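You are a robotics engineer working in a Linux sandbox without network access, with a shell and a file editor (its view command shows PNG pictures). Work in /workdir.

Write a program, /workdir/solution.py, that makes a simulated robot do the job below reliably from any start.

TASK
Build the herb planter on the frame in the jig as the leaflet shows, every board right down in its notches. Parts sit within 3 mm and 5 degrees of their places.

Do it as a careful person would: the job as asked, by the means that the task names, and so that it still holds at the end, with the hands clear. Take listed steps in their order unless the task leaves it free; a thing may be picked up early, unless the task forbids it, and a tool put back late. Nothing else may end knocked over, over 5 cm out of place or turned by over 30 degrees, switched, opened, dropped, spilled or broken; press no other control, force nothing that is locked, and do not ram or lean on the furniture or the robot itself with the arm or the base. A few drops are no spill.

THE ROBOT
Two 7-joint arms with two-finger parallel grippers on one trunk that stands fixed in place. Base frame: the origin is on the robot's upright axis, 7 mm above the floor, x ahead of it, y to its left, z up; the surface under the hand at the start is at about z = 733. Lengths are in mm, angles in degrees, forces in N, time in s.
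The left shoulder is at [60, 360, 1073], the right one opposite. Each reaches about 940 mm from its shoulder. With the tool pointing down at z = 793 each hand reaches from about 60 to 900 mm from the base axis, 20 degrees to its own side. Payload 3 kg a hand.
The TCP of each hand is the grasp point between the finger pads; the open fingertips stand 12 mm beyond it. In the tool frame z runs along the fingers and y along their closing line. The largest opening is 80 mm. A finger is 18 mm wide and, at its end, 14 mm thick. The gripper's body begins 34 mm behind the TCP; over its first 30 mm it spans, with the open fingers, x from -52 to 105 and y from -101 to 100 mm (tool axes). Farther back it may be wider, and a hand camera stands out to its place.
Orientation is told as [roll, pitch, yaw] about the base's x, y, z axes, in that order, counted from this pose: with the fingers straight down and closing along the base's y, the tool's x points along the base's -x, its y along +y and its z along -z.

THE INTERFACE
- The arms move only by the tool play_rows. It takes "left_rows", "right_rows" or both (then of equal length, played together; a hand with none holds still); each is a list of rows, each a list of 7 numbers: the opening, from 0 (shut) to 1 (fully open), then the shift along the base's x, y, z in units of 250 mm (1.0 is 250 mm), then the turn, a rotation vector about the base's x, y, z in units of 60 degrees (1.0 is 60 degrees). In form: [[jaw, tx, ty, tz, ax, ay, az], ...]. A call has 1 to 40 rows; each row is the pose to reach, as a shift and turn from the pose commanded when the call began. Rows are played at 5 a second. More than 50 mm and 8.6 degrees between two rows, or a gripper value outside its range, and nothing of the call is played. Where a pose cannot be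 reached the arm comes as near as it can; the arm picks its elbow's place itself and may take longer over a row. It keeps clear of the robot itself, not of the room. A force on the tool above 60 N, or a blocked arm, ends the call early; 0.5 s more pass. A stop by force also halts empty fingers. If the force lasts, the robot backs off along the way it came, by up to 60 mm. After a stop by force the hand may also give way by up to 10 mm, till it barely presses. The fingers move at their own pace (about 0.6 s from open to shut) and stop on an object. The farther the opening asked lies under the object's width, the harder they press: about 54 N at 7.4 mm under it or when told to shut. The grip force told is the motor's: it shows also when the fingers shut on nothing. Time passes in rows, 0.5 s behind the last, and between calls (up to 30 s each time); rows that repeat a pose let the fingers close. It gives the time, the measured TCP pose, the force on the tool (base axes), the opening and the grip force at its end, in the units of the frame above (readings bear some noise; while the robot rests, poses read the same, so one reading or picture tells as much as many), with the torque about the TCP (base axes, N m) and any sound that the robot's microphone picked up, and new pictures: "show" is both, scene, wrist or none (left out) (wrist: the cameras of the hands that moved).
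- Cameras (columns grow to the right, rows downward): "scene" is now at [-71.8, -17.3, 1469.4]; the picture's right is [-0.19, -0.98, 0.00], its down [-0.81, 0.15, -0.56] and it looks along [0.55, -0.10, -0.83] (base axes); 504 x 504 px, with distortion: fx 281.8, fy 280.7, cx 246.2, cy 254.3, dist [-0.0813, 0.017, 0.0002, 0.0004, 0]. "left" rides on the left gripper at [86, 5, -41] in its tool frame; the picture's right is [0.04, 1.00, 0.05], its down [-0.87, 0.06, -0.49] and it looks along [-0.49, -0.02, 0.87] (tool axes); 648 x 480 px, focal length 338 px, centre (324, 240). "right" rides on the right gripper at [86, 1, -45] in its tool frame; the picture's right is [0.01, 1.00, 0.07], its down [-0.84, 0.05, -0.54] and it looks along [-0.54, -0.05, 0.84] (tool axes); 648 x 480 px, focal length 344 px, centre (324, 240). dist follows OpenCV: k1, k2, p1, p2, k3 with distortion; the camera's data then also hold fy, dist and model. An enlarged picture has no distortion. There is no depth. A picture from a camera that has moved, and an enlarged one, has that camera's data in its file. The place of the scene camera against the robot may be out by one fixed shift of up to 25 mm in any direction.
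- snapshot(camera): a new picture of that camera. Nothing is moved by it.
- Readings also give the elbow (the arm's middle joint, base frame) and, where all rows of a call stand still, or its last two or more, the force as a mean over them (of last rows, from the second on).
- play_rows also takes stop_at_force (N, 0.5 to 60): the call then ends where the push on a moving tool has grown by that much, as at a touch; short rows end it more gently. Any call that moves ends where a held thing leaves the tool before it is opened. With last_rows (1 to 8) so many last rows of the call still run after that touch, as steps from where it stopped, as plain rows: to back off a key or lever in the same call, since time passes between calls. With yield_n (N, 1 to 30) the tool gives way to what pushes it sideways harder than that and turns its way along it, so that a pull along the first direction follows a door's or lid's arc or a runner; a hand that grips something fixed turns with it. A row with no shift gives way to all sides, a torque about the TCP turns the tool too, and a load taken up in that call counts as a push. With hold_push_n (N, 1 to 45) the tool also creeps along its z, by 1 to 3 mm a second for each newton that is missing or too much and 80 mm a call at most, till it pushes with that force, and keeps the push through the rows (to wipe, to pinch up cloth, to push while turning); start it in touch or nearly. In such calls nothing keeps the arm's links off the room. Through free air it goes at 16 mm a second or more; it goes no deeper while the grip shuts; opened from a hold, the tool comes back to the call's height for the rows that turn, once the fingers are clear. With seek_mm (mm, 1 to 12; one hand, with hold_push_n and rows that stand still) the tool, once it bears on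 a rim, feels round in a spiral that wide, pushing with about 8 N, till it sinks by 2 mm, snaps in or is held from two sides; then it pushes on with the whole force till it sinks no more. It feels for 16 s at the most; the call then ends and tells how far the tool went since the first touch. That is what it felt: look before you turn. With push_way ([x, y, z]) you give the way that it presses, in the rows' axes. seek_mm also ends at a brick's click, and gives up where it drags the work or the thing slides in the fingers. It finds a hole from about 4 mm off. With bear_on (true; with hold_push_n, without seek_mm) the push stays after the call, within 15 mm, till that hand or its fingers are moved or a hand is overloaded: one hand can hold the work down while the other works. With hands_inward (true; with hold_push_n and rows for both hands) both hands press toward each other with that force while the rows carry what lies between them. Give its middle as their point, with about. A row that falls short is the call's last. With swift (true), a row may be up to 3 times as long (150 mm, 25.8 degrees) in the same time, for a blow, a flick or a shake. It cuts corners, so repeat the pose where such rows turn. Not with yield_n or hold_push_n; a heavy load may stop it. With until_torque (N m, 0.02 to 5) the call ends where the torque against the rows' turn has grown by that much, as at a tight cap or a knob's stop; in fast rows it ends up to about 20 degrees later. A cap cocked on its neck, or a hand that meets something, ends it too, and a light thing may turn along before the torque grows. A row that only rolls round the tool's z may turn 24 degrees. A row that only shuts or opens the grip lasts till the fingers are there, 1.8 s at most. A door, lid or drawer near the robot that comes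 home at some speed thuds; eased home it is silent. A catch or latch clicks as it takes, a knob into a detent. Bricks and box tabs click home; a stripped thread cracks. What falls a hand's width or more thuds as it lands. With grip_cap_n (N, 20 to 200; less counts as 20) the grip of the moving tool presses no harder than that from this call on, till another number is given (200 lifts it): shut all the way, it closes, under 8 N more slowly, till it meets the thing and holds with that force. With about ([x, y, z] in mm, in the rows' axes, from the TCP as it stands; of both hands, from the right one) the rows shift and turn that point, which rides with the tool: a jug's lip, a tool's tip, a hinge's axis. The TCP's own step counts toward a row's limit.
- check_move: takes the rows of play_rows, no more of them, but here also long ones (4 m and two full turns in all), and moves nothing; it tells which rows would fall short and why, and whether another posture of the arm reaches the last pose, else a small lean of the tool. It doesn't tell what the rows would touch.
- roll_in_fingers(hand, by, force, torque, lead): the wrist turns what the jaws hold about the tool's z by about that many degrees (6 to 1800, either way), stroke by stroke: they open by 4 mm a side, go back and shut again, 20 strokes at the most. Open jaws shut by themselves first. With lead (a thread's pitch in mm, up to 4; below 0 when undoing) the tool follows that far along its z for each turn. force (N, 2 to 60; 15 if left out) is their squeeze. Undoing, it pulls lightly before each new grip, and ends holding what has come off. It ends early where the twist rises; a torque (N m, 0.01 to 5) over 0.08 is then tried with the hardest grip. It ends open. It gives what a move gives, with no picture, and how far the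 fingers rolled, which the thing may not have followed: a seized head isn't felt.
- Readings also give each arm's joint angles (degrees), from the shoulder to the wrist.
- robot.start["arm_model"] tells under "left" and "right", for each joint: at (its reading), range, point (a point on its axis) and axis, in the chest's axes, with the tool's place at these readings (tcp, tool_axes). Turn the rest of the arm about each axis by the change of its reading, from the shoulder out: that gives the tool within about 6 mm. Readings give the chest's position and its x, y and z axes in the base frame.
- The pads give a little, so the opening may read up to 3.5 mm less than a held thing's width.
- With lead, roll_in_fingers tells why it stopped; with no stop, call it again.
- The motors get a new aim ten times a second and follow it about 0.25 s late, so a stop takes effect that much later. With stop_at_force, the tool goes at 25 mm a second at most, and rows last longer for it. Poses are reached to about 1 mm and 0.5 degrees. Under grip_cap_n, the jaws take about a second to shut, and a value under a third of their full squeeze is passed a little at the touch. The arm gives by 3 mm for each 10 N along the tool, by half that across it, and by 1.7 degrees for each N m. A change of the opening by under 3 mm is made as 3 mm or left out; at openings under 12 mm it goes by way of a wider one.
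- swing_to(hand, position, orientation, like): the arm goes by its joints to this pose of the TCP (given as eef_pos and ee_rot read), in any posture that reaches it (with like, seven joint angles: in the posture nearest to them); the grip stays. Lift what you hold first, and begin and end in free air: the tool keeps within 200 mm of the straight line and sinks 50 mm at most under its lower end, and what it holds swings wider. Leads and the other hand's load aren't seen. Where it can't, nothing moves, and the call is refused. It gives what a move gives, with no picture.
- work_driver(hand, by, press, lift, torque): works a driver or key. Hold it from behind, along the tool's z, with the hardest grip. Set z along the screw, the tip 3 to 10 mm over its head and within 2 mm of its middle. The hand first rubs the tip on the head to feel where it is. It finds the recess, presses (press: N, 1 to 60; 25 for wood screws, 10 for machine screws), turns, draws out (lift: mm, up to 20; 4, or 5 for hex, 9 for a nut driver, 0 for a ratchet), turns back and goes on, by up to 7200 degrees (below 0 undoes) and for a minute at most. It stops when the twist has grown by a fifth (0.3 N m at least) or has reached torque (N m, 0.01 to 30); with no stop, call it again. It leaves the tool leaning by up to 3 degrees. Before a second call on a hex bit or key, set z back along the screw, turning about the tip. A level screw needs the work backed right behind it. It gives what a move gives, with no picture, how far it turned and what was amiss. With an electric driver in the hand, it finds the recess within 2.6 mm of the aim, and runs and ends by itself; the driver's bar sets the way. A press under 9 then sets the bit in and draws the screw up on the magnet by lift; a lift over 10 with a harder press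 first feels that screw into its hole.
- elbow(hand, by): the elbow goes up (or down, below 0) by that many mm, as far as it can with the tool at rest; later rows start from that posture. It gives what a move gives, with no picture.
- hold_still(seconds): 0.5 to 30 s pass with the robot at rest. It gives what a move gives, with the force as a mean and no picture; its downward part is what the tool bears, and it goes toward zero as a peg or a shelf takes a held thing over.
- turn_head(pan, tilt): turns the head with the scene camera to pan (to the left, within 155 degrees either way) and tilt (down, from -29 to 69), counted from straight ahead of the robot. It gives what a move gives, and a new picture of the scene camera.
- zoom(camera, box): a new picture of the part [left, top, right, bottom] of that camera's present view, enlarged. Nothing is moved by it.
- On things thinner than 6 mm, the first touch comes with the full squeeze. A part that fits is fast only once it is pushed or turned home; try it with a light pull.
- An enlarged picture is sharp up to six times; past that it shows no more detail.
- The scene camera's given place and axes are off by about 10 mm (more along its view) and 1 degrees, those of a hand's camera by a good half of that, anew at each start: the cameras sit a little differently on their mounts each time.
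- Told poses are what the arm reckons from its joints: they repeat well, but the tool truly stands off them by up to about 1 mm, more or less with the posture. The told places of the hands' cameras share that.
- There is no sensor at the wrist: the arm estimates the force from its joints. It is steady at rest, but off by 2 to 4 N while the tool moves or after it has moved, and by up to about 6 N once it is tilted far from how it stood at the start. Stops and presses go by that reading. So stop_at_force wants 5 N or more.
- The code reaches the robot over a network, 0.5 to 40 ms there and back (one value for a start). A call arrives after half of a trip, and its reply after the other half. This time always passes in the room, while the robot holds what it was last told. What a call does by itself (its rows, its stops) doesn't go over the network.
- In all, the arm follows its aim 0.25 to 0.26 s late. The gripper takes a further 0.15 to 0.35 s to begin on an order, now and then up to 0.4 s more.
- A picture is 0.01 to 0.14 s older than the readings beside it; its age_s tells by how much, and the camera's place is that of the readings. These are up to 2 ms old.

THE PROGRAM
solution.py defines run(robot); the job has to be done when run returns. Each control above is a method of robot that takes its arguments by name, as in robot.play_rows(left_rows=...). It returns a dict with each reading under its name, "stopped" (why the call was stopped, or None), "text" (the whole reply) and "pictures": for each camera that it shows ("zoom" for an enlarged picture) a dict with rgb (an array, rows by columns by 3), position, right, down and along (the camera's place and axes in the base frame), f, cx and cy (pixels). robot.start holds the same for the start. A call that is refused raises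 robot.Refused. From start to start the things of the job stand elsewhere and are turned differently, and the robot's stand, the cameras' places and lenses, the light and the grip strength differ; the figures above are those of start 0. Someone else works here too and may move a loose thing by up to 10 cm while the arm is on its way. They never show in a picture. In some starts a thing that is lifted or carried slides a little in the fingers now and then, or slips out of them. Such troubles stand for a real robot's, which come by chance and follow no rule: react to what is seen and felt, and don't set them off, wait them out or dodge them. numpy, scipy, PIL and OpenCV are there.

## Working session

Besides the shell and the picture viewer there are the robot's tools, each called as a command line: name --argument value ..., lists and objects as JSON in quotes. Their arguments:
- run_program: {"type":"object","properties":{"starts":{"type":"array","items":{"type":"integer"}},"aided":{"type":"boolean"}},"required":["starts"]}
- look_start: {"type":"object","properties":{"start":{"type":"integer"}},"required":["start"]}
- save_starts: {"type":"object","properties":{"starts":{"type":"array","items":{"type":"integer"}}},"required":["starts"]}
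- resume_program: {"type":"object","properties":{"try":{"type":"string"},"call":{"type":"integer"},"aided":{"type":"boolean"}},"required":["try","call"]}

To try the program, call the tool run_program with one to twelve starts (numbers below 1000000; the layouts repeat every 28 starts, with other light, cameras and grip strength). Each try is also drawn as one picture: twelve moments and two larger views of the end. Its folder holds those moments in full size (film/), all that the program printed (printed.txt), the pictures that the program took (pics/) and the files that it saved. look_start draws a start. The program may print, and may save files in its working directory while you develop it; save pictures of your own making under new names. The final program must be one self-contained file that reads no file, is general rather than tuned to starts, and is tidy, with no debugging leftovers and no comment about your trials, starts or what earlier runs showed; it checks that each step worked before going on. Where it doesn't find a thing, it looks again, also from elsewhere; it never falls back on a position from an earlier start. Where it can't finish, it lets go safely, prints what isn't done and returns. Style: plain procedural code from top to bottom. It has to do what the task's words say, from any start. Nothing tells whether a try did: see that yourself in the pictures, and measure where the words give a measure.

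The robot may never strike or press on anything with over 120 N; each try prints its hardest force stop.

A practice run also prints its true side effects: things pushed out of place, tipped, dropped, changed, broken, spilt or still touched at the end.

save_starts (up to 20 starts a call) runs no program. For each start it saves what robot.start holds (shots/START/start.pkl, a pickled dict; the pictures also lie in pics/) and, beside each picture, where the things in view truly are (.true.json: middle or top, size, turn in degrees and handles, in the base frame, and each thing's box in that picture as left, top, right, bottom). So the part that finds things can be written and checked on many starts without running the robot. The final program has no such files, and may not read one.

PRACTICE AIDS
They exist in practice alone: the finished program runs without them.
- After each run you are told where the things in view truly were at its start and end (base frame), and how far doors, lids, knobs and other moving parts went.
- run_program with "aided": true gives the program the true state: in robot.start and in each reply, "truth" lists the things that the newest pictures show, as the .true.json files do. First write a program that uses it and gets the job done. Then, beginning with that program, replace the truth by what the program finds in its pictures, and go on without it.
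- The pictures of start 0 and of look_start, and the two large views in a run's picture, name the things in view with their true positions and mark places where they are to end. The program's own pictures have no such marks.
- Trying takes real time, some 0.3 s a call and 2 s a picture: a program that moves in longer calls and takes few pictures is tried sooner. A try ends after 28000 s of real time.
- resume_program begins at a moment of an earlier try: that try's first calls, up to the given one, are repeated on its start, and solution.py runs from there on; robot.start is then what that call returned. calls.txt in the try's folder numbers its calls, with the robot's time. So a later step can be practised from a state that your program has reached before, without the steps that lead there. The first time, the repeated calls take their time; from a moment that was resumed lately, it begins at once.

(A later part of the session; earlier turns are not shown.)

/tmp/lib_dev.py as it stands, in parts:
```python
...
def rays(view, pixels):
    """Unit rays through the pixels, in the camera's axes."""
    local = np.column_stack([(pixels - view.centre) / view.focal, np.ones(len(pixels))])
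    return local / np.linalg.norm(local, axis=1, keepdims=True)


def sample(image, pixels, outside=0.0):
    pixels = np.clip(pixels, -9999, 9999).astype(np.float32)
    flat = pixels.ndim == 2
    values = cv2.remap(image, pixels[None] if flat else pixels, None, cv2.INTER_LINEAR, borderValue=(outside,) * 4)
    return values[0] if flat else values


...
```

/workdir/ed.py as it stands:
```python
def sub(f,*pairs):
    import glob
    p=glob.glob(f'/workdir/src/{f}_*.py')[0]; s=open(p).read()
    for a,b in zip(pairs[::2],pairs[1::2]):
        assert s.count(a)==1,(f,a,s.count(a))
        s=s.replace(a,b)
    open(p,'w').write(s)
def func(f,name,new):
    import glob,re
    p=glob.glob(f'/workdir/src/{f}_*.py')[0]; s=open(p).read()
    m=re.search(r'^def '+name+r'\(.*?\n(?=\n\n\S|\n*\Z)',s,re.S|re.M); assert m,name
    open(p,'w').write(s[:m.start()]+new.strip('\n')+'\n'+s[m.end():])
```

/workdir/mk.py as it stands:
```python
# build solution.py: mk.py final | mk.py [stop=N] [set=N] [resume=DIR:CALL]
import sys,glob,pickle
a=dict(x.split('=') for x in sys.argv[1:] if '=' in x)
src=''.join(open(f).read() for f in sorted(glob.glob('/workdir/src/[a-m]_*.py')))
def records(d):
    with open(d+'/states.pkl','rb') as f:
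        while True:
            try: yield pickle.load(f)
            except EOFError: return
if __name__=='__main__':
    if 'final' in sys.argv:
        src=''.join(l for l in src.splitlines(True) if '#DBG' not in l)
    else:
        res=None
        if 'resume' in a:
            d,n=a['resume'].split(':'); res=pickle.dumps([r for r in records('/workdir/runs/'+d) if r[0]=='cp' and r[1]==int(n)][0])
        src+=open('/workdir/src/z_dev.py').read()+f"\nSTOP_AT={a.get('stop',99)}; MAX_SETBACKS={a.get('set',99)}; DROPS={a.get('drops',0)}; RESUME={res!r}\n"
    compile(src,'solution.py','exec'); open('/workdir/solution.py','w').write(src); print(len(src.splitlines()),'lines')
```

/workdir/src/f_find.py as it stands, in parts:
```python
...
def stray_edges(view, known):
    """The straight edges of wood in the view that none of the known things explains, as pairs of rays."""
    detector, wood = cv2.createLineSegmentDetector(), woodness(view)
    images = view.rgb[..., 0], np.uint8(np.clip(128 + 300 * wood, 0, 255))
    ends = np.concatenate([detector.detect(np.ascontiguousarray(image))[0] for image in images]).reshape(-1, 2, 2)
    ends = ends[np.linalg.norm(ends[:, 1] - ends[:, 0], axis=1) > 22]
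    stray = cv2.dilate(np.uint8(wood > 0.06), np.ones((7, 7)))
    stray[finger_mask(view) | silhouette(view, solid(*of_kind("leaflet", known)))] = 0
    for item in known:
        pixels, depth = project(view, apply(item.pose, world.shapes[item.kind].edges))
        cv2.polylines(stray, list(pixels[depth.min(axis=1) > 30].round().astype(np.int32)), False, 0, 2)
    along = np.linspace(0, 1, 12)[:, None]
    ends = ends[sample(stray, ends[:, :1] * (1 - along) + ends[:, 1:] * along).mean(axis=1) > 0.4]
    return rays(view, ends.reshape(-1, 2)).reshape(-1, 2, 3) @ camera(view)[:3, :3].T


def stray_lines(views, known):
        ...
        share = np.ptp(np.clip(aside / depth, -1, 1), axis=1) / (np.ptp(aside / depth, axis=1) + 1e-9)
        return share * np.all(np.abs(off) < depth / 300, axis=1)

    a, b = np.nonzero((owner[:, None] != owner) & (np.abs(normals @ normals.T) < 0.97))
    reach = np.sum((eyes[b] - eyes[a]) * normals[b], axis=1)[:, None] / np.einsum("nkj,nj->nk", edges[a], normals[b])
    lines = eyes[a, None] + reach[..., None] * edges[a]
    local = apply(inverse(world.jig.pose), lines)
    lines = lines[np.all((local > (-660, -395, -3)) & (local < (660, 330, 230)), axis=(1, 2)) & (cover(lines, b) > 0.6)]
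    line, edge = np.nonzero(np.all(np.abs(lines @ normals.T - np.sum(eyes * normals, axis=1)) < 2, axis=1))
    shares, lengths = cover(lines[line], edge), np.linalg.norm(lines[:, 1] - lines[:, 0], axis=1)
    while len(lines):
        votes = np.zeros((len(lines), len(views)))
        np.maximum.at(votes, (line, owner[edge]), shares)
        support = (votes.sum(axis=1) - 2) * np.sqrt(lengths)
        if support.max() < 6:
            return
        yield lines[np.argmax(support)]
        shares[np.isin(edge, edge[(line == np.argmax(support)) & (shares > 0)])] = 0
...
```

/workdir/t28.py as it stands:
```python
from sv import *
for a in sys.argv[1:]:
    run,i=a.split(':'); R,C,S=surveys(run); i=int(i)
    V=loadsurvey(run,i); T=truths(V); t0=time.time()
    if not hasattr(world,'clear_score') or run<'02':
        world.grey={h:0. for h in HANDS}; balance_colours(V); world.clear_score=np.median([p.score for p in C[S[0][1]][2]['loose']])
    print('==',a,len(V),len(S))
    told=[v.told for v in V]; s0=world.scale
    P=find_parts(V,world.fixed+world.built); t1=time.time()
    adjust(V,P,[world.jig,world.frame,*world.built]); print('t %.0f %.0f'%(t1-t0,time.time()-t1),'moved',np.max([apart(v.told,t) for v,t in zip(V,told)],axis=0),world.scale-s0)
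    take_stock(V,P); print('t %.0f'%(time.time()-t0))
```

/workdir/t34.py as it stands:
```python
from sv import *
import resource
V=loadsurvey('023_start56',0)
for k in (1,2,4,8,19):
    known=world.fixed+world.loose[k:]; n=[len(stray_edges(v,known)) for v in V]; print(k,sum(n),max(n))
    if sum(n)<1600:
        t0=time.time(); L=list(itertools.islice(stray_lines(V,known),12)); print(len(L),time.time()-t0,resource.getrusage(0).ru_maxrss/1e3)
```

```bash
cd /workdir && cat src/h_plan.py src/j_job.py
```

```text
# ---------------------------------------------------------------- planning

def next_seat():
    """The place of the next part in the leaflet's order."""
    places = [("slat", x, 0, 28.6, 90) for x in (-60, 0, 60)]
    for course in range(6):
        z = 28.7 + COURSE * course
        places += [("short", side * END_X, 0, z, 90) if course % 2 else ("long", 0, side * WALL_Y, z, 0) for side in (1, -1)]
    for kind, z in (("strip", 28.7 + 5.5 * COURSE), ("cap", 28.7 + 5.5 * COURSE + 17.5)):
        places += [(kind, 0, side * WALL_Y, z, 0) for side in (1, -1)]
    kind, *place, yaw = places[len(world.built)]
    pose = world.frame.pose @ shift(*np.multiply(place, world.scale)) @ turn(z=yaw)
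    return thing(kind, at_height(world.built[-2].pose, pose[2, 3]) if kind == "cap" else pose)


def hand_is_clear(tool, jaw, boxes, margin=0.0):
    room = gaps(placed(hand_boxes(jaw), tool), boxes, margin + 5) - margin
    return room[:8].min() > 1.2 and room[8:].min() > 4


def free_opening(tool, width, boxes):
    """The widest useful opening round a part of this width at which the hand touches nothing, or None."""
    if not hand_is_clear(tool, width + 3, boxes):
        return None
    return next(width + extra for extra in (16, 10, 6, 3) if hand_is_clear(tool, width + 2 * extra - 3, boxes))


@functools.cache
def grasps(kind, on_side):
    """Ways to take such a part from above, best first; tool is the tool's pose against the part's level pose."""
    shape = world.shapes[kind]
    length, across, height = shape.half[[0, 2, 1] if on_side else [0, 1, 2]]
    own = placed(shape.boxes, turn(x=90 * on_side))
    gaps_in_rim = {"long": [END_X], "short": [WALL_Y], "strip": [END_X, 55]}.get(kind, []) if on_side else []
    offsets = [*np.arange(0, length - 16, 11.5 * world.scale), length - 9]
    offsets = [o for o in offsets if all(abs(o - at * world.scale) > 14 for at in gaps_in_rim)]
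    deepest = min(18.0, 2 * height - 2.5)
    depths = [deepest] + [depth * world.scale - 1.5 for depth in (10.8, 7.3, 5.7) if depth < deepest]
    best_offset, best_pitch = (23, 20) if length > 100 else (0, 10) if length > 60 else (0, 0)
    found = []
    for offset, pitch, roll, depth in itertools.product({*offsets, *np.negative(offsets)}, range(-20, 41, 10),
                                                        (0, -6, 6, -11, 11), depths):
        tool = turn(x=roll) @ turn(y=pitch) @ DOWN
        tips = corners(placed(finger_boxes(2 * across + 6), tool))[..., 2].min(axis=1)[[0, 4]]
        aside = (depth / 2 + tips.min()) * np.tan(np.radians(roll))
        tool = shift(-offset + 6 * np.sin(np.radians(pitch)), aside, height - depth - tips.min()) @ tool
        width = np.abs(tool[1:3, 1]) @ (2 * across, depth)
        hold = depth - np.ptp(tips) - 6 * abs(np.sin(np.radians(pitch)))
        if hold > 2 and gaps(placed(hand_boxes(80)[8:], tool), own).min() > 5:
            cost = abs(offset - best_offset) / 30 + abs(pitch - best_pitch) / 15 + abs(roll) / 3 + 20 / hold
            found += [SimpleNamespace(tool=turn(z=yaw) @ tool, width=width, cost=cost, hold=hold, square=not roll,
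                                      central=abs(offset) < 0.5 * length) for yaw in (0, 180)]
    return sorted(found, key=lambda grasp: grasp.cost)


def can_seat(hand, tool, seat, spare=0.0):
    """Whether the hand can come down to this pose over the seat, with so much to spare."""
    low = shift(z=-spare) @ tool
    return (tool[2, 2] < -0.7 and in_reach(hand, low) and in_reach(hand, shift(z=70) @ tool, 6.0)
            and hand_is_clear(low, 2 * half(seat)[1] + 2 * spare, obstacles(*world.loose), -1))


def way_into_seat(hand, grip, seat, spare=0.0):
    """The seat's pose, turned as the hand can best serve it with the part at grip, and the tool's pose there; or None."""
    ways = [(pose, pose @ inverse(grip)) for pose in (seat.pose @ turned for turned in symmetries(seat.kind))]
    return min((way for way in ways if can_seat(hand, way[1], seat, spare)), key=lambda way: strain(hand, way[1]), default=None)


def seating_cost(hand, seat):
    """The least that it costs this hand to put a part into the seat."""
    least = 30.0
    for grasp in grasps(seat.kind, False):
        if grasp.cost < least and grasp.square and grasp.central:
            if way := way_into_seat(hand, inverse(grasp.tool), seat, 2.0):
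                least = min(least, grasp.cost + strain(hand, way[1]))
    return least


def way_to_hand_over(giver, kind, grip):
    """The giver's pose, the part's pose and the taker's grasp for turning the part up between the hands; or None."""
    taker = OTHER[giver]
    station = shift(490, 0, world.bench + 225) @ turn(x=-45 * SIDE[taker])
    for turned in symmetries(kind):
        tool = station @ turned @ inverse(grip)
        if tool[2, 2] < -0.3 and at_ease(giver, tool):
            boxes = placed(hand_boxes(2 * world.shapes[kind].half[2] + 12), tool)
            for grasp in grasps(kind, False):
                taking = station @ grasp.tool
                if (grasp.square and grasp.hold > 8 and at_ease(taker, taking)
                        and hand_is_clear(taking, grasp.width + 16, boxes, HAND_GAP)):
                    return tool, station, grasp
    return None


def backed_off(part, distance):
    """The shift that draws the fingers off the part: upward, along the faces that they grip."""
    across = level_pose(part)[:3, 1]
    way = (0, 0, 1) - across[2] * across
    return shift(*distance * way / np.linalg.norm(way))


def untried(tool):
    """Whether this pose differs from those at which the hand has failed lately."""
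    return all(np.any(np.greater(apart(tool, failed), (30, 15))) for failed in world.failed)


def open_grasps(part, others, limit=np.inf):
    """The grasps of the part that a hand reaches without touching anything, as (grasp, hand, tool, opening)."""
    boxes, level = obstacles(*others), level_pose(part)
    approach = [backed_off(part, distance) for distance in (20, 45, 70)]
    hands = [hand for hand in HANDS if np.linalg.norm(part.pose[:3, 3] - shoulder(hand)) < 1080]
    for grasp, hand in itertools.product(grasps(part.kind, up_axis(part) == 1), hands):
        if grasp.cost > limit:
            return
        tool = level @ grasp.tool
        if in_reach(hand, tool) and (jaw := free_opening(tool, grasp.width, boxes)):
            if untried(tool) and all(hand_is_clear(back @ tool, jaw, boxes) for back in approach):
                yield grasp, hand, tool, jaw


def plan_pick(part, seat=None):
    """The best grasp of the part, preferring one that serves its next step; or None."""
    if gaps(placed(solid(part), shift(z=8)), scenery(*without(part, world.loose))).min() < -4:
        return None
    best = SimpleNamespace(cost=np.inf)
    least = 0 if right_way_up(part) else 1.5
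    for grasp, hand, tool, jaw in open_grasps(part, without(part, world.loose)):
        if grasp.cost + least >= best.cost:
            break
        grip = inverse(tool) @ part.pose
        cost = grasp.cost + 6 / (jaw - grasp.width) + strain(hand, tool)
        if cost + least >= best.cost:
            continue
        if right_way_up(part):
            way = seat and grasp.square and grasp.central and way_into_seat(hand, grip, seat, 2.0)
            cost += strain(hand, way[1]) if way else seat.cost + 2.5 if seat else 0
        else:
            way = grasp.square and grasp.hold > 6 and way_to_hand_over(hand, part.kind, grip)
            cost += way[2].cost / 2 + (not way[2].central) if way else 7
        if cost < best.cost:
            best = SimpleNamespace(hand=hand, part=part, grasp=grasp, grip=grip, jaw=jaw, cost=cost, serves=bool(way))
    return best if best.cost < np.inf else None


def plan_slide(part, limit):
    """Hand, tool pose and shift for sliding the part under the fingertips to where a grasp costs under limit."""
    others = without(part, world.loose)
    boxes, level = obstacles(*others), level_pose(part)
    length, height = half(part)[[0, up_axis(part)]]
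    usual = grasps(part.kind, up_axis(part) == 1)[0]
    touches, least_gap = [], min(gaps(solid(part), boxes[1:]).min() - 0.5, 5)
    for hand, along, pitch, yaw in itertools.product(HANDS, (0, -0.4, 0.4, -0.75, 0.75), (15, 28, 40), range(0, 181, 15)):
        spot = apply(level, (along * length, 0, height))
        out = spot - shoulder(hand)
        tool = (shift(*spot) @ turn(z=np.degrees(np.arctan2(out[1], out[0])) - yaw * SIDE[hand]) @ turn(y=pitch)
                @ shift(-9, 0, 12) @ DOWN)
        if in_reach(hand, tool) and hand_is_clear(tool, 0, boxes, 2) and untried(tool):
            touches.append((strain(hand, tool) + 0.5 * abs(along), hand, tool))
    for _, hand, tool in sorted(touches, key=lambda touch: touch[0])[:3]:
        pulls = []
        for angle in np.radians(range(0, 360, 15)):
            for distance in range(10, 161, 10):
                pull = shift(distance * np.cos(angle), distance * np.sin(angle))
                if not (gaps(placed(solid(part), pull), boxes[1:]).min() > least_gap and in_reach(hand, pull @ tool)
                        and hand_is_clear(pull @ tool, 0, boxes)):
                    break
                room = gaps(placed(hand_boxes(usual.width + 12), pull @ level @ usual.tool), boxes[1:])
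                too_far = max(posture(hand, shift(*(pull @ level)[:3, 3]) @ DOWN)[0] - 680, 0)
                pulls.append((too_far - min(room[8:].min(), 15) - 8 * min(room[:8].min(), 3) + 0.1 * distance, pull))
        for _, pull in sorted(pulls, key=lambda pull: pull[0])[:3]:
            if any(open_grasps(thing(part.kind, pull @ part.pose), others, limit)):
                return hand, tool, pull
    return None


def free_spot(hand, next_hand):
    """The tool pose that sets the held part down on open bench that the next hand reaches; or None."""
    part = thing(world.held[hand].kind, DOWN @ world.held[hand].pose)
    lying = inverse(part.pose) @ level_pose(part)
    boxes = obstacles(*world.loose)
    keep_off = placed(boxes_from((-235, 235, -175, 900, 0, 100)), world.jig.pose)
    spots = apply(world.jig.pose, [(x, y, 0) for x in range(-560, 561, 20) for y in range(-350, 100, 20)])
    spots = [spot for spot in spots if all(280 < np.linalg.norm((spot - shoulder(h))[:2]) < 740 for h in (hand, next_hand))]
    spots.sort(key=lambda spot: np.hypot(spot[0] - 430, spot[1] - 420 * SIDE[hand] * (hand == next_hand)))
    for room, spot, yaw in itertools.product((36, 22, 12), spots, (90, 0, 30, 60, 120, 150)):
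        place = shift(*spot) @ shift(z=half(part)[up_axis(part)]) @ turn(z=heading(world.jig.pose) + yaw)
        body = solid(thing(part.kind, place @ inverse(lying)))
        outline = apply(place @ inverse(lying), world.shapes[part.kind].points)
        if (sample(world.bare, cells(outline)).min() > room and apply(inverse(world.jig.pose), outline)[:, 1].min() > -365
                and gaps(body, keep_off).min() > 0 and gaps(body, boxes[1:], 50).min() > room):
            tools = [place @ turn(z=flip) @ inverse(world.held[hand].pose @ lying) for flip in (0, 180)]
            for tool in sorted(tools, key=lambda tool: strain(hand, tool)):
                if (all(in_reach(hand, pose) and strain(hand, pose) < 1 for pose in (tool, shift(z=60) @ tool))
                        and tool[2, 2] < -0.5 and hand_is_clear(tool, 60, boxes, -3)):
                    return tool
    return None


# ---------------------------------------------------------------- the job

def bring(plan, seat=None):
    """Takes the part, turns it up if need be, and puts it into the seat, or else down where it is easier to take."""
    pick(plan)
    hand = plan.hand
    if plan.serves and not right_way_up(plan.part):
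        hand = hand_over(hand)
    if seat and plan.serves and abs(inverse(world.held[hand].pose)[0, 3]) < 55 and put_in(hand, seat):
        check_seated(hand, seat)
    elif not seat or free_spot(hand, seat.hand) is not None:
        set_down(hand, seat.hand if seat else hand)
    else:
        set_down(hand, hand)
        free_up(min(world.loose, key=lambda part: np.hypot(part.pose[0, 3] - 420, part.pose[1, 3])))


def free_up(part):
    """Brings out a part that is hard to get at, or else takes away something that is in its way."""
    nearest = [part] + sorted(without(part, world.loose), key=lambda other: gaps(solid(other), solid(part), 200).min())[:4]
    safer = [(item, 2 * AWKWARD) for item in nearest if gaps(solid(item), solid(part)).min() < 25]
    for item, limit in safer + [(item, np.inf) for item in nearest]:
        plan = plan_pick(item)
        cost = plan.grasp.cost if plan else np.inf
        if cost > AWKWARD + 2 and lies_flat(item) and (stroke := plan_slide(item, min(cost - 2, limit))):
            return slide(item, *stroke)
        if cost < limit:
            return bring(plan)
        if gaps(solid(part), solid(*world.built), 60).min() < 60 and not any(open_grasps(part, [])):
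            note('FALLEN: dismantle',len(world.built)) #DBG
            return world.loose.append(world.built.pop())
    raise Setback(f"a {NAMES[part.kind]} cannot be reached")


def advance(seat):
    """Does the next thing that filling the seat takes."""
    if fallen := [part for part in world.loose if not lies_flat(part)]:
        return free_up(max(fallen, key=lambda part: part.pose[2, 3]))
    parts = of_kind(seat.kind, world.loose)
    if not parts:
        raise Setback(f"no {NAMES[seat.kind]} was found")
    seat.cost, seat.hand = min((seating_cost(hand, seat), hand) for hand in HANDS)
    plans = filter(None, (plan_pick(part, seat) for part in parts))
    plan = min(plans, key=lambda plan: plan.cost + apart(plan.part.pose, world.jig.pose)[0] / 25, default=None)
    shut_in = [part for part in without(plan and plan.part, world.loose) if not any(open_grasps(part, [seat], AWKWARD))]
    if plan and not shut_in:
        return bring(plan, seat)
    return free_up(min(shut_in or parts, key=lambda part: part.pose[0, 3]))


def clear_hands():
    """Sets down what is still held, and parks both hands."""
    for hand in sorted(HANDS, key=lambda hand: bool(world.held[hand])):
        if still_holds(hand):
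            set_down(hand, hand)
        park(hand)


def build():
    """Fills the seats in their order; after a setback it clears the hands and looks over the bench again."""
    most, steps, setbacks, unsure = 0, 0, 0, bool(missing_kinds())
    while len(world.built) < sum(KIT.values()):
        if len(world.built) > most:
            most, steps, setbacks, world.failed = len(world.built), 0, 0, []
        try:
            if unsure:
                clear_hands()
                survey_again(setbacks)
                unsure = False
            checkpoint() #DBG
            advance(next_seat())
            steps += 1
        except (Setback, world.robot.Refused) as setback:
            print("Looking again:", setback)
            note('SETBACK',setback) #DBG
            setbacks, unsure = setbacks + 1, True
        if setbacks > 6 or steps > 16 + 3 * most:
            raise GiveUp(f"a {NAMES[next_seat().kind]} could not be fitted")


def finish():
    """Lowers anything still held till it rests, lets go, and takes both hands clear."""
    for hand in sorted(HANDS, key=lambda hand: bool(world.held[hand])):
        with contextlib.suppress(world.robot.Refused):
            if still_holds(hand):
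                feel(hand, at_height(world.aim[hand], world.bench))
                let_go(hand, 16)
            park(hand)


def run(robot):
    world.robot, world.reply = robot, robot.start
    world.aim = {hand: tool_pose(hand) for hand in HANDS}
    world.jaw = {hand: 80.0 for hand in HANDS}
    world.held = {hand: None for hand in HANDS}
    world.bracket = {hand: inverse(tool_pose(hand)) @ told_camera(robot.start["pictures"][hand]) for hand in HANDS}
    world.mount, world.mount_doubt = {hand: np.eye(4) for hand in HANDS}, 9.0
    world.grey = {hand: 0.0 for hand in HANDS}
    world.shapes, world.built, world.failed, world.just_surveyed = {}, [], [], False
    try:
        first_survey()
        build()
        print("The planter is built.")
    except (GiveUp, robot.Refused) as reason:
        print(f"Not done: {reason}; {sum(KIT.values()) - len(world.built)} parts are not fitted.")
    finish()
```

```bash
cd /workdir && cat src/i_act.py src/z_dev.py
```

```text
# ---------------------------------------------------------------- handling

def held_part(hand):
    return thing(world.held[hand].kind, tool_pose(hand) @ world.held[hand].pose)


def still_holds(hand):
    if world.held[hand]:
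        set_jaw(hand, 0)
    if opening(hand) < 5:
        world.held[hand] = None
    return bool(world.held[hand])


def go(hand, *goals, **options):
    """A move through free air that has to arrive, with what the hand holds."""
    if not move(hand, *goals, **options):
        raise Setback(world.reply["stopped"] or f"the {hand} hand did not reach")
    if world.held[hand] and opening(hand) < 5:
        raise Setback("the part has slipped out")


def feel(hand, goal, force=9.0, step=5.0):
    """A slow move, slowest at its end, that stops at a touch; gives how far short of the goal the tool is."""
    way = difference(goal, world.aim[hand])[0]
    way /= np.linalg.norm(way)
    near = shift(*-9 * way) @ goal
    play(hand, waypoints(hand, world.aim[hand], [near], step) + waypoints(hand, near, [goal], 2.0), stop_at_force=force)
    note('feel',np.concatenate(difference(tool_pose(hand),goal)),world.reply[hand+'_wrist_force'],world.reply['stopped']) #DBG
    return difference(goal, tool_pose(hand))[0] @ way


def rise(hand, by, step=12.0):
    go(hand, shift(z=by) @ world.aim[hand], step=step, settle=0)


def route(hand, goal):
    """Up, across above all that is on the bench and clear of the leaflet, and down to the goal."""
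    top = corners(solid(world.frame, *world.built, *world.loose))[..., 2].max() + 35
    load = np.concatenate([hand_boxes(80), solid(*filter(None, [world.held[hand]]))])
    legs = []
    for pose in (world.aim[hand], goal):
        above = shift(z=max(top - corners(placed(load, pose))[..., 2].min(), 0)) @ pose
        behind = max((inverse(world.jig.pose) @ pose)[1, 3] - 70, 0)
        legs.append([above, shift(*-behind * world.jig.pose[:3, 1]) @ above])
    return *legs[0], *legs[1][::-1], goal


def travel(hand, goal):
    if not hand_is_clear(goal, world.jaw[hand], obstacles(*world.loose), -1):
        raise Setback("there is no room for the hand")
    if not world.held[OTHER[hand]]:
        park(OTHER[hand])
    way, spin = difference(goal, world.aim[hand])
    if np.linalg.norm(way[:2]) < 12 and np.linalg.norm(spin) < 5:
        return go(hand, goal, step=20.0)
    if not can_follow(hand, *route(hand, goal)):
        note('DETOUR',world.reply[hand + "_joint angles"],goal[:3,3],[np.abs([posture(hand,p) for p in waypoints(hand,world.aim[hand],route(hand,goal))]).__getattribute__(f)(axis=0) for f in ('min','max')]) #DBG
        park(hand)
    return go(hand, *route(hand, goal))


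def confirm(hand, part, spans=(4,)):
    """Looks at the part again from close by, since it may have been moved."""
    view = snap(hand)
    was=part.pose #DBG
    for span in spans:
        fit_on_bench(part, [view], scenery(*without(part, world.loose)), span)
    fresh, world.just_surveyed = world.just_surveyed, False
    note('confirm',part.kind,np.concatenate(difference(part.pose,was)),part.score,surprising(view,part)) #DBG
    if part.score < 0.42 or (not fresh and surprising(view, part)):
        raise Setback("things are not where they were")


def grip(hand, width):
    """Shuts the fingers; tells whether they hold something of this width."""
    set_jaw(hand, 0)
    note('grip',opening(hand),width,world.reply[hand+'_gripper_force'],world.reply[hand+'_wrist_force']) #DBG
    return -4.5 < opening(hand) - width < 3.5


def let_go(hand, extra):
    set_jaw(hand, opening(hand) + extra)
    part, world.held[hand] = held_part(hand), None
    return part


def pick(plan):
    hand, part = plan.hand, plan.part
    note('PICK',hand,part.kind,up_axis(part),part.pose[:3,3],'grip',plan.grip[:3,3],'jaw',plan.jaw,'cost',plan.cost,plan.serves) #DBG
    world.jaw[hand] = plan.jaw
    world.failed.append(part.pose @ inverse(plan.grip))     # until it is known to have worked
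    travel(hand, backed_off(part, 70) @ part.pose @ inverse(plan.grip))
    confirm(hand, part)
    tool = part.pose @ inverse(plan.grip)
    go(hand, backed_off(part, 35) @ tool)
    if feel(hand, tool) > 2.5 or not grip(hand, plan.grasp.width):
        set_jaw(hand, plan.jaw)
        move(hand, backed_off(part, 70) @ tool, step=12.0)
        raise Setback("the part could not be gripped")
    world.held[hand] = thing(part.kind, plan.grip)
    world.loose = without(part, world.loose)
    rise(hand, 45)
    world.failed.pop()


def measure_grip(hand):
    """Finds how the part lies in the fingers now, since it may have slid; gives the view."""
    view, held = snap(hand), world.held[hand]
    free = np.array([1, 0, 1, 0, 1, 0] if abs(held.pose[1, 1]) > 0.7 else [1, 1, 0, 0, 0, 1])
    kept, slid = (thing(held.kind, view.tool @ held.pose) for _ in range(2))
    for span in (10, 4):
        search(slid, [view], solid(), span * free * [0.3, 1, 1, 1, 1, 1])
    for guess in (kept, slid):
        fit(guess, [view], solid(), 0.5 + 2 * free, reaches=(12, 8, 5, 4))
    note('in hand',np.concatenate(difference(inverse(view.tool@held.pose)@(slid if slid.score > kept.score + 0.06 else kept).pose,np.eye(4))),kept.score,slid.score) #DBG
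    held.pose = inverse(view.tool) @ (slid if slid.score > kept.score + 0.06 else kept).pose
    return view


def set_down(hand, next_hand):
    """Sets the held part down on open bench, trying another spot if something is in the way."""
    for _ in range(3):
        measure_grip(hand)
        if (tool := free_spot(hand, next_hand)) is None:
            break
        note('SET DOWN',tool[:3,3]) #DBG
        travel(hand, shift(z=55) @ tool)
        if feel(hand, shift(z=-2) @ tool) < 9:
            world.loose.append(laid_flat(let_go(hand, 16)))
            return rise(hand, 45, step=20.0)
        world.bare[np.linalg.norm(GRID - tool[:2, 3], axis=2) < 60] = 0
        rise(hand, 45)
    raise GiveUp("there is no free room on the bench")


def hand_over(giver):
    """Passes a part that lay on its side to the other hand, which takes it by its upper edge."""
    taker, kind = OTHER[giver], world.held[giver].kind
    tool, station, grasp = way_to_hand_over(giver, kind, world.held[giver].pose)
    note('HAND OVER',tool[:3,3],(station@grasp.tool)[:3,3],grasp.cost) #DBG
    travel(giver, tool)
    first, second, third, *rest = world.reply[giver + "_joint angles"]
    if abs(third) > 45:     # the upper arm has wound up against the shoulder
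        swing(giver, tool, [first + third, second * float(np.cos(np.radians(third))), 0, *rest])
    world.jaw[taker] = grasp.width + 16
    go(taker, station @ shift(z=70) @ grasp.tool)
    views = [measure_grip(giver), snap(taker)]
    part = thing(kind, min((held_part(giver).pose @ s for s in symmetries(kind)), key=lambda pose: apart(pose, station)[1]))
    fit(part, views[1:], placed(hand_boxes(opening(giver)), tool_pose(giver)), [2, 2, 2, 1, 1, 1], reaches=(10, 6, 4, 3))
    note('seen by taker',np.concatenate(difference(inverse(station)@part.pose,np.eye(4))),part.score) #DBG
    go(taker, part.pose @ shift(z=28) @ grasp.tool)
    if feel(taker, part.pose @ grasp.tool) > 3 or not grip(taker, grasp.width):
        set_jaw(taker, grasp.width + 16)
        go(taker, part.pose @ shift(z=70) @ grasp.tool)
        raise Setback("the part could not be handed over")
    world.held[taker] = thing(kind, inverse(grasp.tool))
    let_go(giver, 12)
    go(giver, world.aim[giver] @ shift(z=-90), step=20.0)
    park(giver)
    return taker


def slide(part, hand, tool, pull):
    """Presses lightly on the part with the shut fingers and draws it over the bench."""
    note('SLIDE',hand,part.kind,tool[:3,3],tool[:3,2],pull[:3,3]) #DBG
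    world.jaw[hand] = 0.0
    world.failed.append(tool)
    against_part = inverse(part.pose) @ tool
    travel(hand, shift(z=60) @ tool)
    confirm(hand, part)
    tool = part.pose @ against_part
    go(hand, shift(z=15) @ tool)
    feel(hand, shift(z=-5) @ tool, force=25.0, step=2.5)
    tool = at_height(tool, tool_pose(hand)[2, 3] - 7)
    play(hand, [tool] + waypoints(hand, tool, [pull @ tool], step=5.0), stop_at_force=25.0)
    note('slid',np.concatenate(difference(tool_pose(hand),pull@tool)),world.reply[hand+'_wrist_force'],world.reply['stopped']) #DBG
    part.pose = shift(*difference(tool_pose(hand), tool)[0][:2]) @ part.pose
    rise(hand, 60)
    world.failed.pop()
    confirm(hand, part, spans=(20, 10, 4))


def planter_offset(view, seat, blockers):
    """The shift from where the planter is known to be to where this view shows it."""
    world.shapes["planter"] = joined([world.frame, *world.built], seat.pose)
    seen = fit(thing("planter", seat.pose), [view], np.concatenate([solid(world.jig), blockers]),
               [1, 1, 1, 0.1, 0.1, 0.3], reaches=(7, 5, 3, 3))
    note('planter',np.concatenate(difference(inverse(seat.pose)@seen.pose,np.eye(4))),seen.score) #DBG
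    return seen.pose @ inverse(seat.pose)


def put_in(hand, seat):
    """Lowers the held part into the seat and lets go; tells whether it went down."""
    planter = solid(world.frame, *world.built)
    sink = corners(planter[gaps(planter, solid(seat)) < 5])[..., 2].max() - corners(solid(seat))[..., 2].min()
    if not (way := way_into_seat(hand, world.held[hand].pose, seat)):
        return False
    for dx, dy in ((0, 0), (0, 0), (2, 0.7), (-2, -0.7)):
        for height in (sink + 45, sink + 12):
            if not can_seat(hand, tool := way[0] @ inverse(world.held[hand].pose), seat):
                return False
            travel(hand, shift(z=height) @ tool)
            view = measure_grip(hand)
        place = planter_offset(view, seat, solid(held_part(hand))) @ way[0]
        tool = place @ shift(dx, dy) @ inverse(world.held[hand].pose)
        note('hover',np.concatenate(difference(tool_pose(hand),world.aim[hand]))) #DBG
        go(hand, shift(z=sink + 4) @ tool, step=5.0)
        note('above',np.concatenate(difference(tool_pose(hand),shift(z=sink + 4) @ tool))) #DBG
        if feel(hand, shift(z=-3) @ tool, force=14.0, step=3.0) < 3 + min(4, sink / 2):
            let_go(hand, 7)
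            rise(hand, 60)
            return True
        rise(hand, sink)
    raise Setback("the part does not go down")


def check_seated(hand, seat):
    """Looks at the part just put in, from above and from the side; tells whether it is down in its place."""
    views = [snap(hand)]
    aside = 85 * seat.pose[:3, 1] * np.sign(seat.pose[:3, 1] @ (shoulder(hand) - seat.pose[:3, 3]))
    move(hand, shift(*aside) @ world.aim[hand])
    views.append(snap(hand))
    for view in views:
        back = inverse(planter_offset(view, seat, solid(seat)))
        view.told, view.tool = back @ view.told, back @ view.tool
    seen = fit(thing(seat.kind, seat.pose), views, scenery(), [2, 2, 2, 1, 2, 2], reaches=(7, 5, 3, 3))
    way, spin = difference(inverse(seat.pose) @ seen.pose, np.eye(4))
    note('SEATED',seat.kind,len(world.built),way,spin,seen.score) #DBG
    if seen.score < 0.35 or np.any(np.abs(way) > (2, 2, 2.8)) or np.abs(spin).max() > 3:
        raise Setback("the part is not down in its place")
    world.built.append(thing(seat.kind, seat.pose @ shift(*way[:2]) @ turn(z=spin[2])))


# ================= dev harness
import pickle, time, copy, traceback, os
np.set_printoptions(precision=2,suppress=True,linewidth=200)
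class _Proxy:
    def __init__(s,r): s._r=r; s.n=0; s.start=r.start; s.Refused=r.Refused; s.truth=r.start.get('truth'); s.t=0
    def __getattr__(s,name):
        f=getattr(s._r,name)
        def call(**k):
            s.n+=1
            r=f(**k)
            s.t=r.get('time',s.t)
            if r.get('truth'): s.truth=r['truth']
            if name=='play_rows' and (r.get('sound') or 'heard' in r['text'] or 'sound' in r['text']): note('SOUND',[l for l in r['text'].split('\n') if 'sound' in l or 'heard' in l])
            if name=='play_rows' and r['stopped'] and 'stop_at_force' not in k: note('STOP',r['stopped'])
            return r
        return call
def note(*a):
    print(f"{world.robot.n:4d} {world.robot.t:6.1f}",*[round(float(x),2) if isinstance(x,(float,np.floating)) else x for x in a],file=_LOG,flush=True)
def _state():
    return {k:v for k,v in vars(world).items() if k not in('robot','reply','shapes','bare')}|{'leaflet_shape':world.shapes.get('leaflet')}
def _dump(x):
    with open('states.pkl','ab') as f: pickle.dump(x,f)
def checkpoint():
    note('--- checkpoint',len(world.built),'elbows',world.reply['left_elbow'],world.reply['right_elbow'])
    _dump(('cp',world.robot.n,_state(),cv2.imencode('.png',np.uint8(np.minimum(world.bare,60)))[1],{k:world.robot.start[k] for k in('arm_model','chest position')}))
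    if len(world.built)>=STOP_AT or _SET[0]>MAX_SETBACKS: raise GiveUp('dev stop')
_snap=snap
def snap(hand):
    v=_snap(hand)
    _dump(('view',world.robot.n,_state(),{k:x for k,x in vars(v).items() if k not in('rgb','smooth')},world.robot.truth))
    return v
_SET=[0]; _again=survey_again
def survey_again(k=0):
    _SET[0]+=1
    if _SET[0]<=MAX_SETBACKS: _again(k)
_play=play; _D=SimpleNamespace(rng=None,left=None,n=0,at=[],picks=0)
def play(hand,poses,**o):
    if _D.left is not None and world.held[hand] and not o and poses[0] is not poses[-1]:
        if _D.left<len(poses):
            i=_D.left; _D.left=None
            if i: _play(hand,poses[:i])
            note('TEST DROP',world.held[hand].kind,held_part(hand).pose[:3,3])
            world.jaw[hand]=opening(hand)+5; _play(hand,(poses[i:]+poses[-1:]*3)[:4]); set_jaw(hand,0); _D.n+=1
            return False
        _D.left-=len(poses)
    return _play(hand,poses,**o)
_pick=pick
def pick(plan):
    if _D.rng is None:
        _D.rng=np.random.default_rng(int(abs(world.jig.pose[0,3]*1000))+DROPS)
        _D.at=list(_D.rng.choice(np.arange(1,21),DROPS,replace=False))
    _D.picks+=1; _D.left=None
    _pick(plan)
    if _D.picks in _D.at: _D.left=int(_D.rng.integers(0,16))
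def scenes():
    global STOP_AT
    rng=_D.rng=np.random.default_rng(int(abs(world.jig.pose[0,3]*1000))); STOP_AT=int(rng.choice([0,0,1,2,3,4,5,7,9,11]))
    try: _build()
    except GiveUp: pass
    done=[]
    for k in range(3):
        for p in rng.permutation(world.loose):
            if all(np.linalg.norm(p.pose[:2,3]-d)>230 for d in done) and right_way_up(p) and (plan:=plan_pick(p)) and plan.cost<6: break
        else: break
        try:
            pick(plan); hand=plan.hand
            goal=at_height(world.aim[hand],world.bench+150+10*len(world.built)); goal[:2,3]=world.jig.pose[:2,3]; goal=goal@turn(z=rng.uniform(-30,30))
            n=len(waypoints(hand,world.aim[hand],route(hand,goal))); _D.left=int(n*rng.uniform(*[(0,.4),(.1,.6),(.6,1)][k]))
            travel(hand,goal)
        except Setback as e: note('SETBACK',e)
        done.append(world.aim[plan.hand][:2,3]); world.held[plan.hand]=None; world.just_surveyed=True
    STOP_AT=99; checkpoint(); survey_again(); checkpoint()
_build=build
def build(): scenes() if DROPS<0 else _build()
_run=run
def run(robot):
    global _LOG
    _LOG=open('log.txt','w')
    robot=_Proxy(robot)
    try:
        if RESUME:
            _,n,st,bare,start=pickle.loads(RESUME)
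            robot.start=dict(robot.start)|start; robot.n=n
            world.shapes={'leaflet':st.pop('leaflet_shape')}; vars(world).update(st); set_scale(world.scale)
            world.bare=np.float32(cv2.imdecode(bare,0)); world.robot=robot; world.reply=robot.start
            if 'left_eef_pos' not in world.reply: world.reply=robot.hold_still(seconds=0.5)
            try: build()
            except GiveUp as e: print('gave up',e)
            clear_hands()
        else: _run(robot)
    except Exception:
        note(traceback.format_exc())
        print('CRASH')
    note('END',len(world.built))
    print(' '*3000)
```

```bash
cd /workdir && cat > e47.py <<'EOF'
from ed import *
sub('f',
"""    ends = ends[sample(stray, ends[:, :1] * (1 - along) + ends[:, 1:] * along).mean(axis=1) > 0.4]
    return rays(view, ends.reshape(-1, 2))""",
"""    ends = ends[sample(stray, ends[:, :1] * (1 - along) + ends[:, 1:] * along).mean(axis=1) > 0.4]
    ends = ends[np.argsort(np.linalg.norm(ends[:, 1] - ends[:, 0], axis=1))[-50:]]
    return rays(view, ends.reshape(-1, 2))""",
'"""The straight edges of wood in the view','"""The longest straight edges of wood in the view',
"""    line, edge = np.nonzero(np.all(np.abs(lines @ normals.T - np.sum(eyes * normals, axis=1)) < 2, axis=1))
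""",
"""    edge, line = np.nonzero([np.all(np.abs((lines - eye) @ normal) < 2, axis=1) for eye, normal in zip(eyes, normals)])
""")
EOF
python e47.py; python mk.py; python t34.py; sed -i 's/if sum(n)<1600/if True/' t34.py; python t28.py 017_start10:-1 017_start13:-1 017_start14:-1 017_start19:-1
```

```text
1730 lines
1 618 50
12 1.1798815727233887 349.868
2 710 50
12 1.4401931762695312 382.48
4 864 50
12 1.9420998096466064 450.696
8 1049 50
12 3.4698827266693115 550.276
19 1192 50
12 6.2066216468811035 634.436
== 017_start10:-1 18 2
t 11 1 moved [0.51 0.08] 8.323992939374136e-09
FALLEN long [549.01 277.54 790.  ] [-0. -0. -1.] 0.7917289311030843 311.65678516601287
FALLEN long [653.45  -8.99 764.43] [ 0.09  0.98 -0.17] 0.7711715545187031 293.5508008300946
built slat (np.float64(0.2618210810993827), np.float64(0.5074061892465063)) 0.7917107373443768 125.06612986804188
built slat (np.float64(0.15301638358775826), np.float64(0.8106373008861152)) 0.7409825988180908 135.3069084504122
loose [1, 6, 6, 2, 2] [0.63 0.73 0.75] 0.7561248306126447 2
t 31
== 017_start13:-1 18 2
t 10 1 moved [0.53 0.07] 3.4709124463461194e-10
FALLEN long [757.13 -38.52 766.95] [ 0.24 -0.97  0.01] 0.8742559019912782 374.1937055563074
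FALLEN cap [687.51 -67.53 769.01] [ 0.02 -0.23  0.97] 0.8868238962926661 182.15556475404176
loose [3, 6, 6, 2, 2] [0.83 0.85 0.86] 0.811660940740307 0
t 41
== 017_start14:-1 18 3
t 10 1 moved [0.41 0.08] 1.2527362480696524e-09
FALLEN long [ 531.41 -358.66  778.26] [-0.   -1.    0.01] 0.8550602449415959 325.2633766881015
FALLEN strip [ 668.12 -229.82  778.65] [ 0.   -0.01  1.  ] 0.8578863484505078 248.8106725548098
built slat (np.float64(0.3389444260483255), np.float64(0.22406211807220724)) 0.8510416177368054 153.19789797545965
built slat (np.float64(0.9771359757475669), np.float64(1.043550977669475)) 0.8119359045319166 129.2111179178942
loose [1, 6, 6, 2, 2] [0.69 0.7  0.81] 0.8555140126047096 2
t 50
== 017_start19:-1 20 2
t 12 1 moved [0.68 0.08] 3.9115199967909575e-10
FALLEN short [717.77 158.22 758.33] [ 0.1  -0.    0.99] 0.822132787018726 357.6196083249958
FALLEN strip [691.68 -79.83 774.37] [ 0. -1.  0.] 0.8453171804831078 178.28804839788157
built slat (np.float64(0.25451680077658667), np.float64(0.64769999819298)) 0.801790523083748 102.37104221737064
built slat (np.float64(0.09068186845305237), np.float64(0.4918543864138971)) 0.832136155821167 111.58375749978075
loose [1, 6, 6, 2, 2] [0.78 0.8  0.82] 0.7814521193581832 2
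t 46
```

```bash
cd /workdir && cat > e48.py <<'EOF'
from ed import *
sub('f',
"""    edge, line = np.nonzero([np.all(np.abs((lines - eye) @ normal) < 2, axis=1) for eye, normal in zip(eyes, normals)])
""",
"""    in_plane = [np.all(np.abs((lines - eye) @ normal) < 2, axis=1) for eye, normal in zip(eyes, normals)]
    edge, line = np.nonzero(np.atleast_2d(in_plane))
""")
EOF
python e48.py
python - <<'EOF'
import re
s=open('/workdir/mk.py').read()
s=s.replace("""if '#DBG' not in l)
""","""if '#DBG' not in l)
        import re
        src=re.sub(r'\\n+(?=# -{20})','\\n\\n\\n',src); src=re.sub(r'\\n{4,}','\\n\\n\\n',src)
""")
open('/workdir/mk.py','w').write(s)
EOF
python mk.py final; python -m pyflakes solution.py 2>&1 | head; python mk.py; cat ev.sh lg.sh
```

```text
1606 lines
python3.13: No module named pyflakes
1731 lines
# events of a run: ev.sh 016
for d in runs/$1_start*; do echo "== $d: $(grep -c PICK $d/log.txt) picks, $(grep -c 'HAND OVER' $d/log.txt) handovers, $(grep -c SLIDE $d/log.txt) slides; $(head -c 2000 $d/printed.txt | grep -v '^ *$' | tail -1 | cut -c1-100)"; grep -E "SETBACK|WOUND|TEST DROP|STOP|SHORT|SWING|DETOUR|SOUND|Error|END|loose|passed its limit|FALLEN" $d/log.txt | sed 's/; the commanded pose.*//; s/  */ /g' | cut -c1-${2:-190}; done
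# short log
grep -v "in hand\|planter \|hover\|above\|checkpoint" runs/$1/log.txt | sed 's/stopped in row.*asked.*/STOPPED/; s/  */ /g' | cut -c1-150
```

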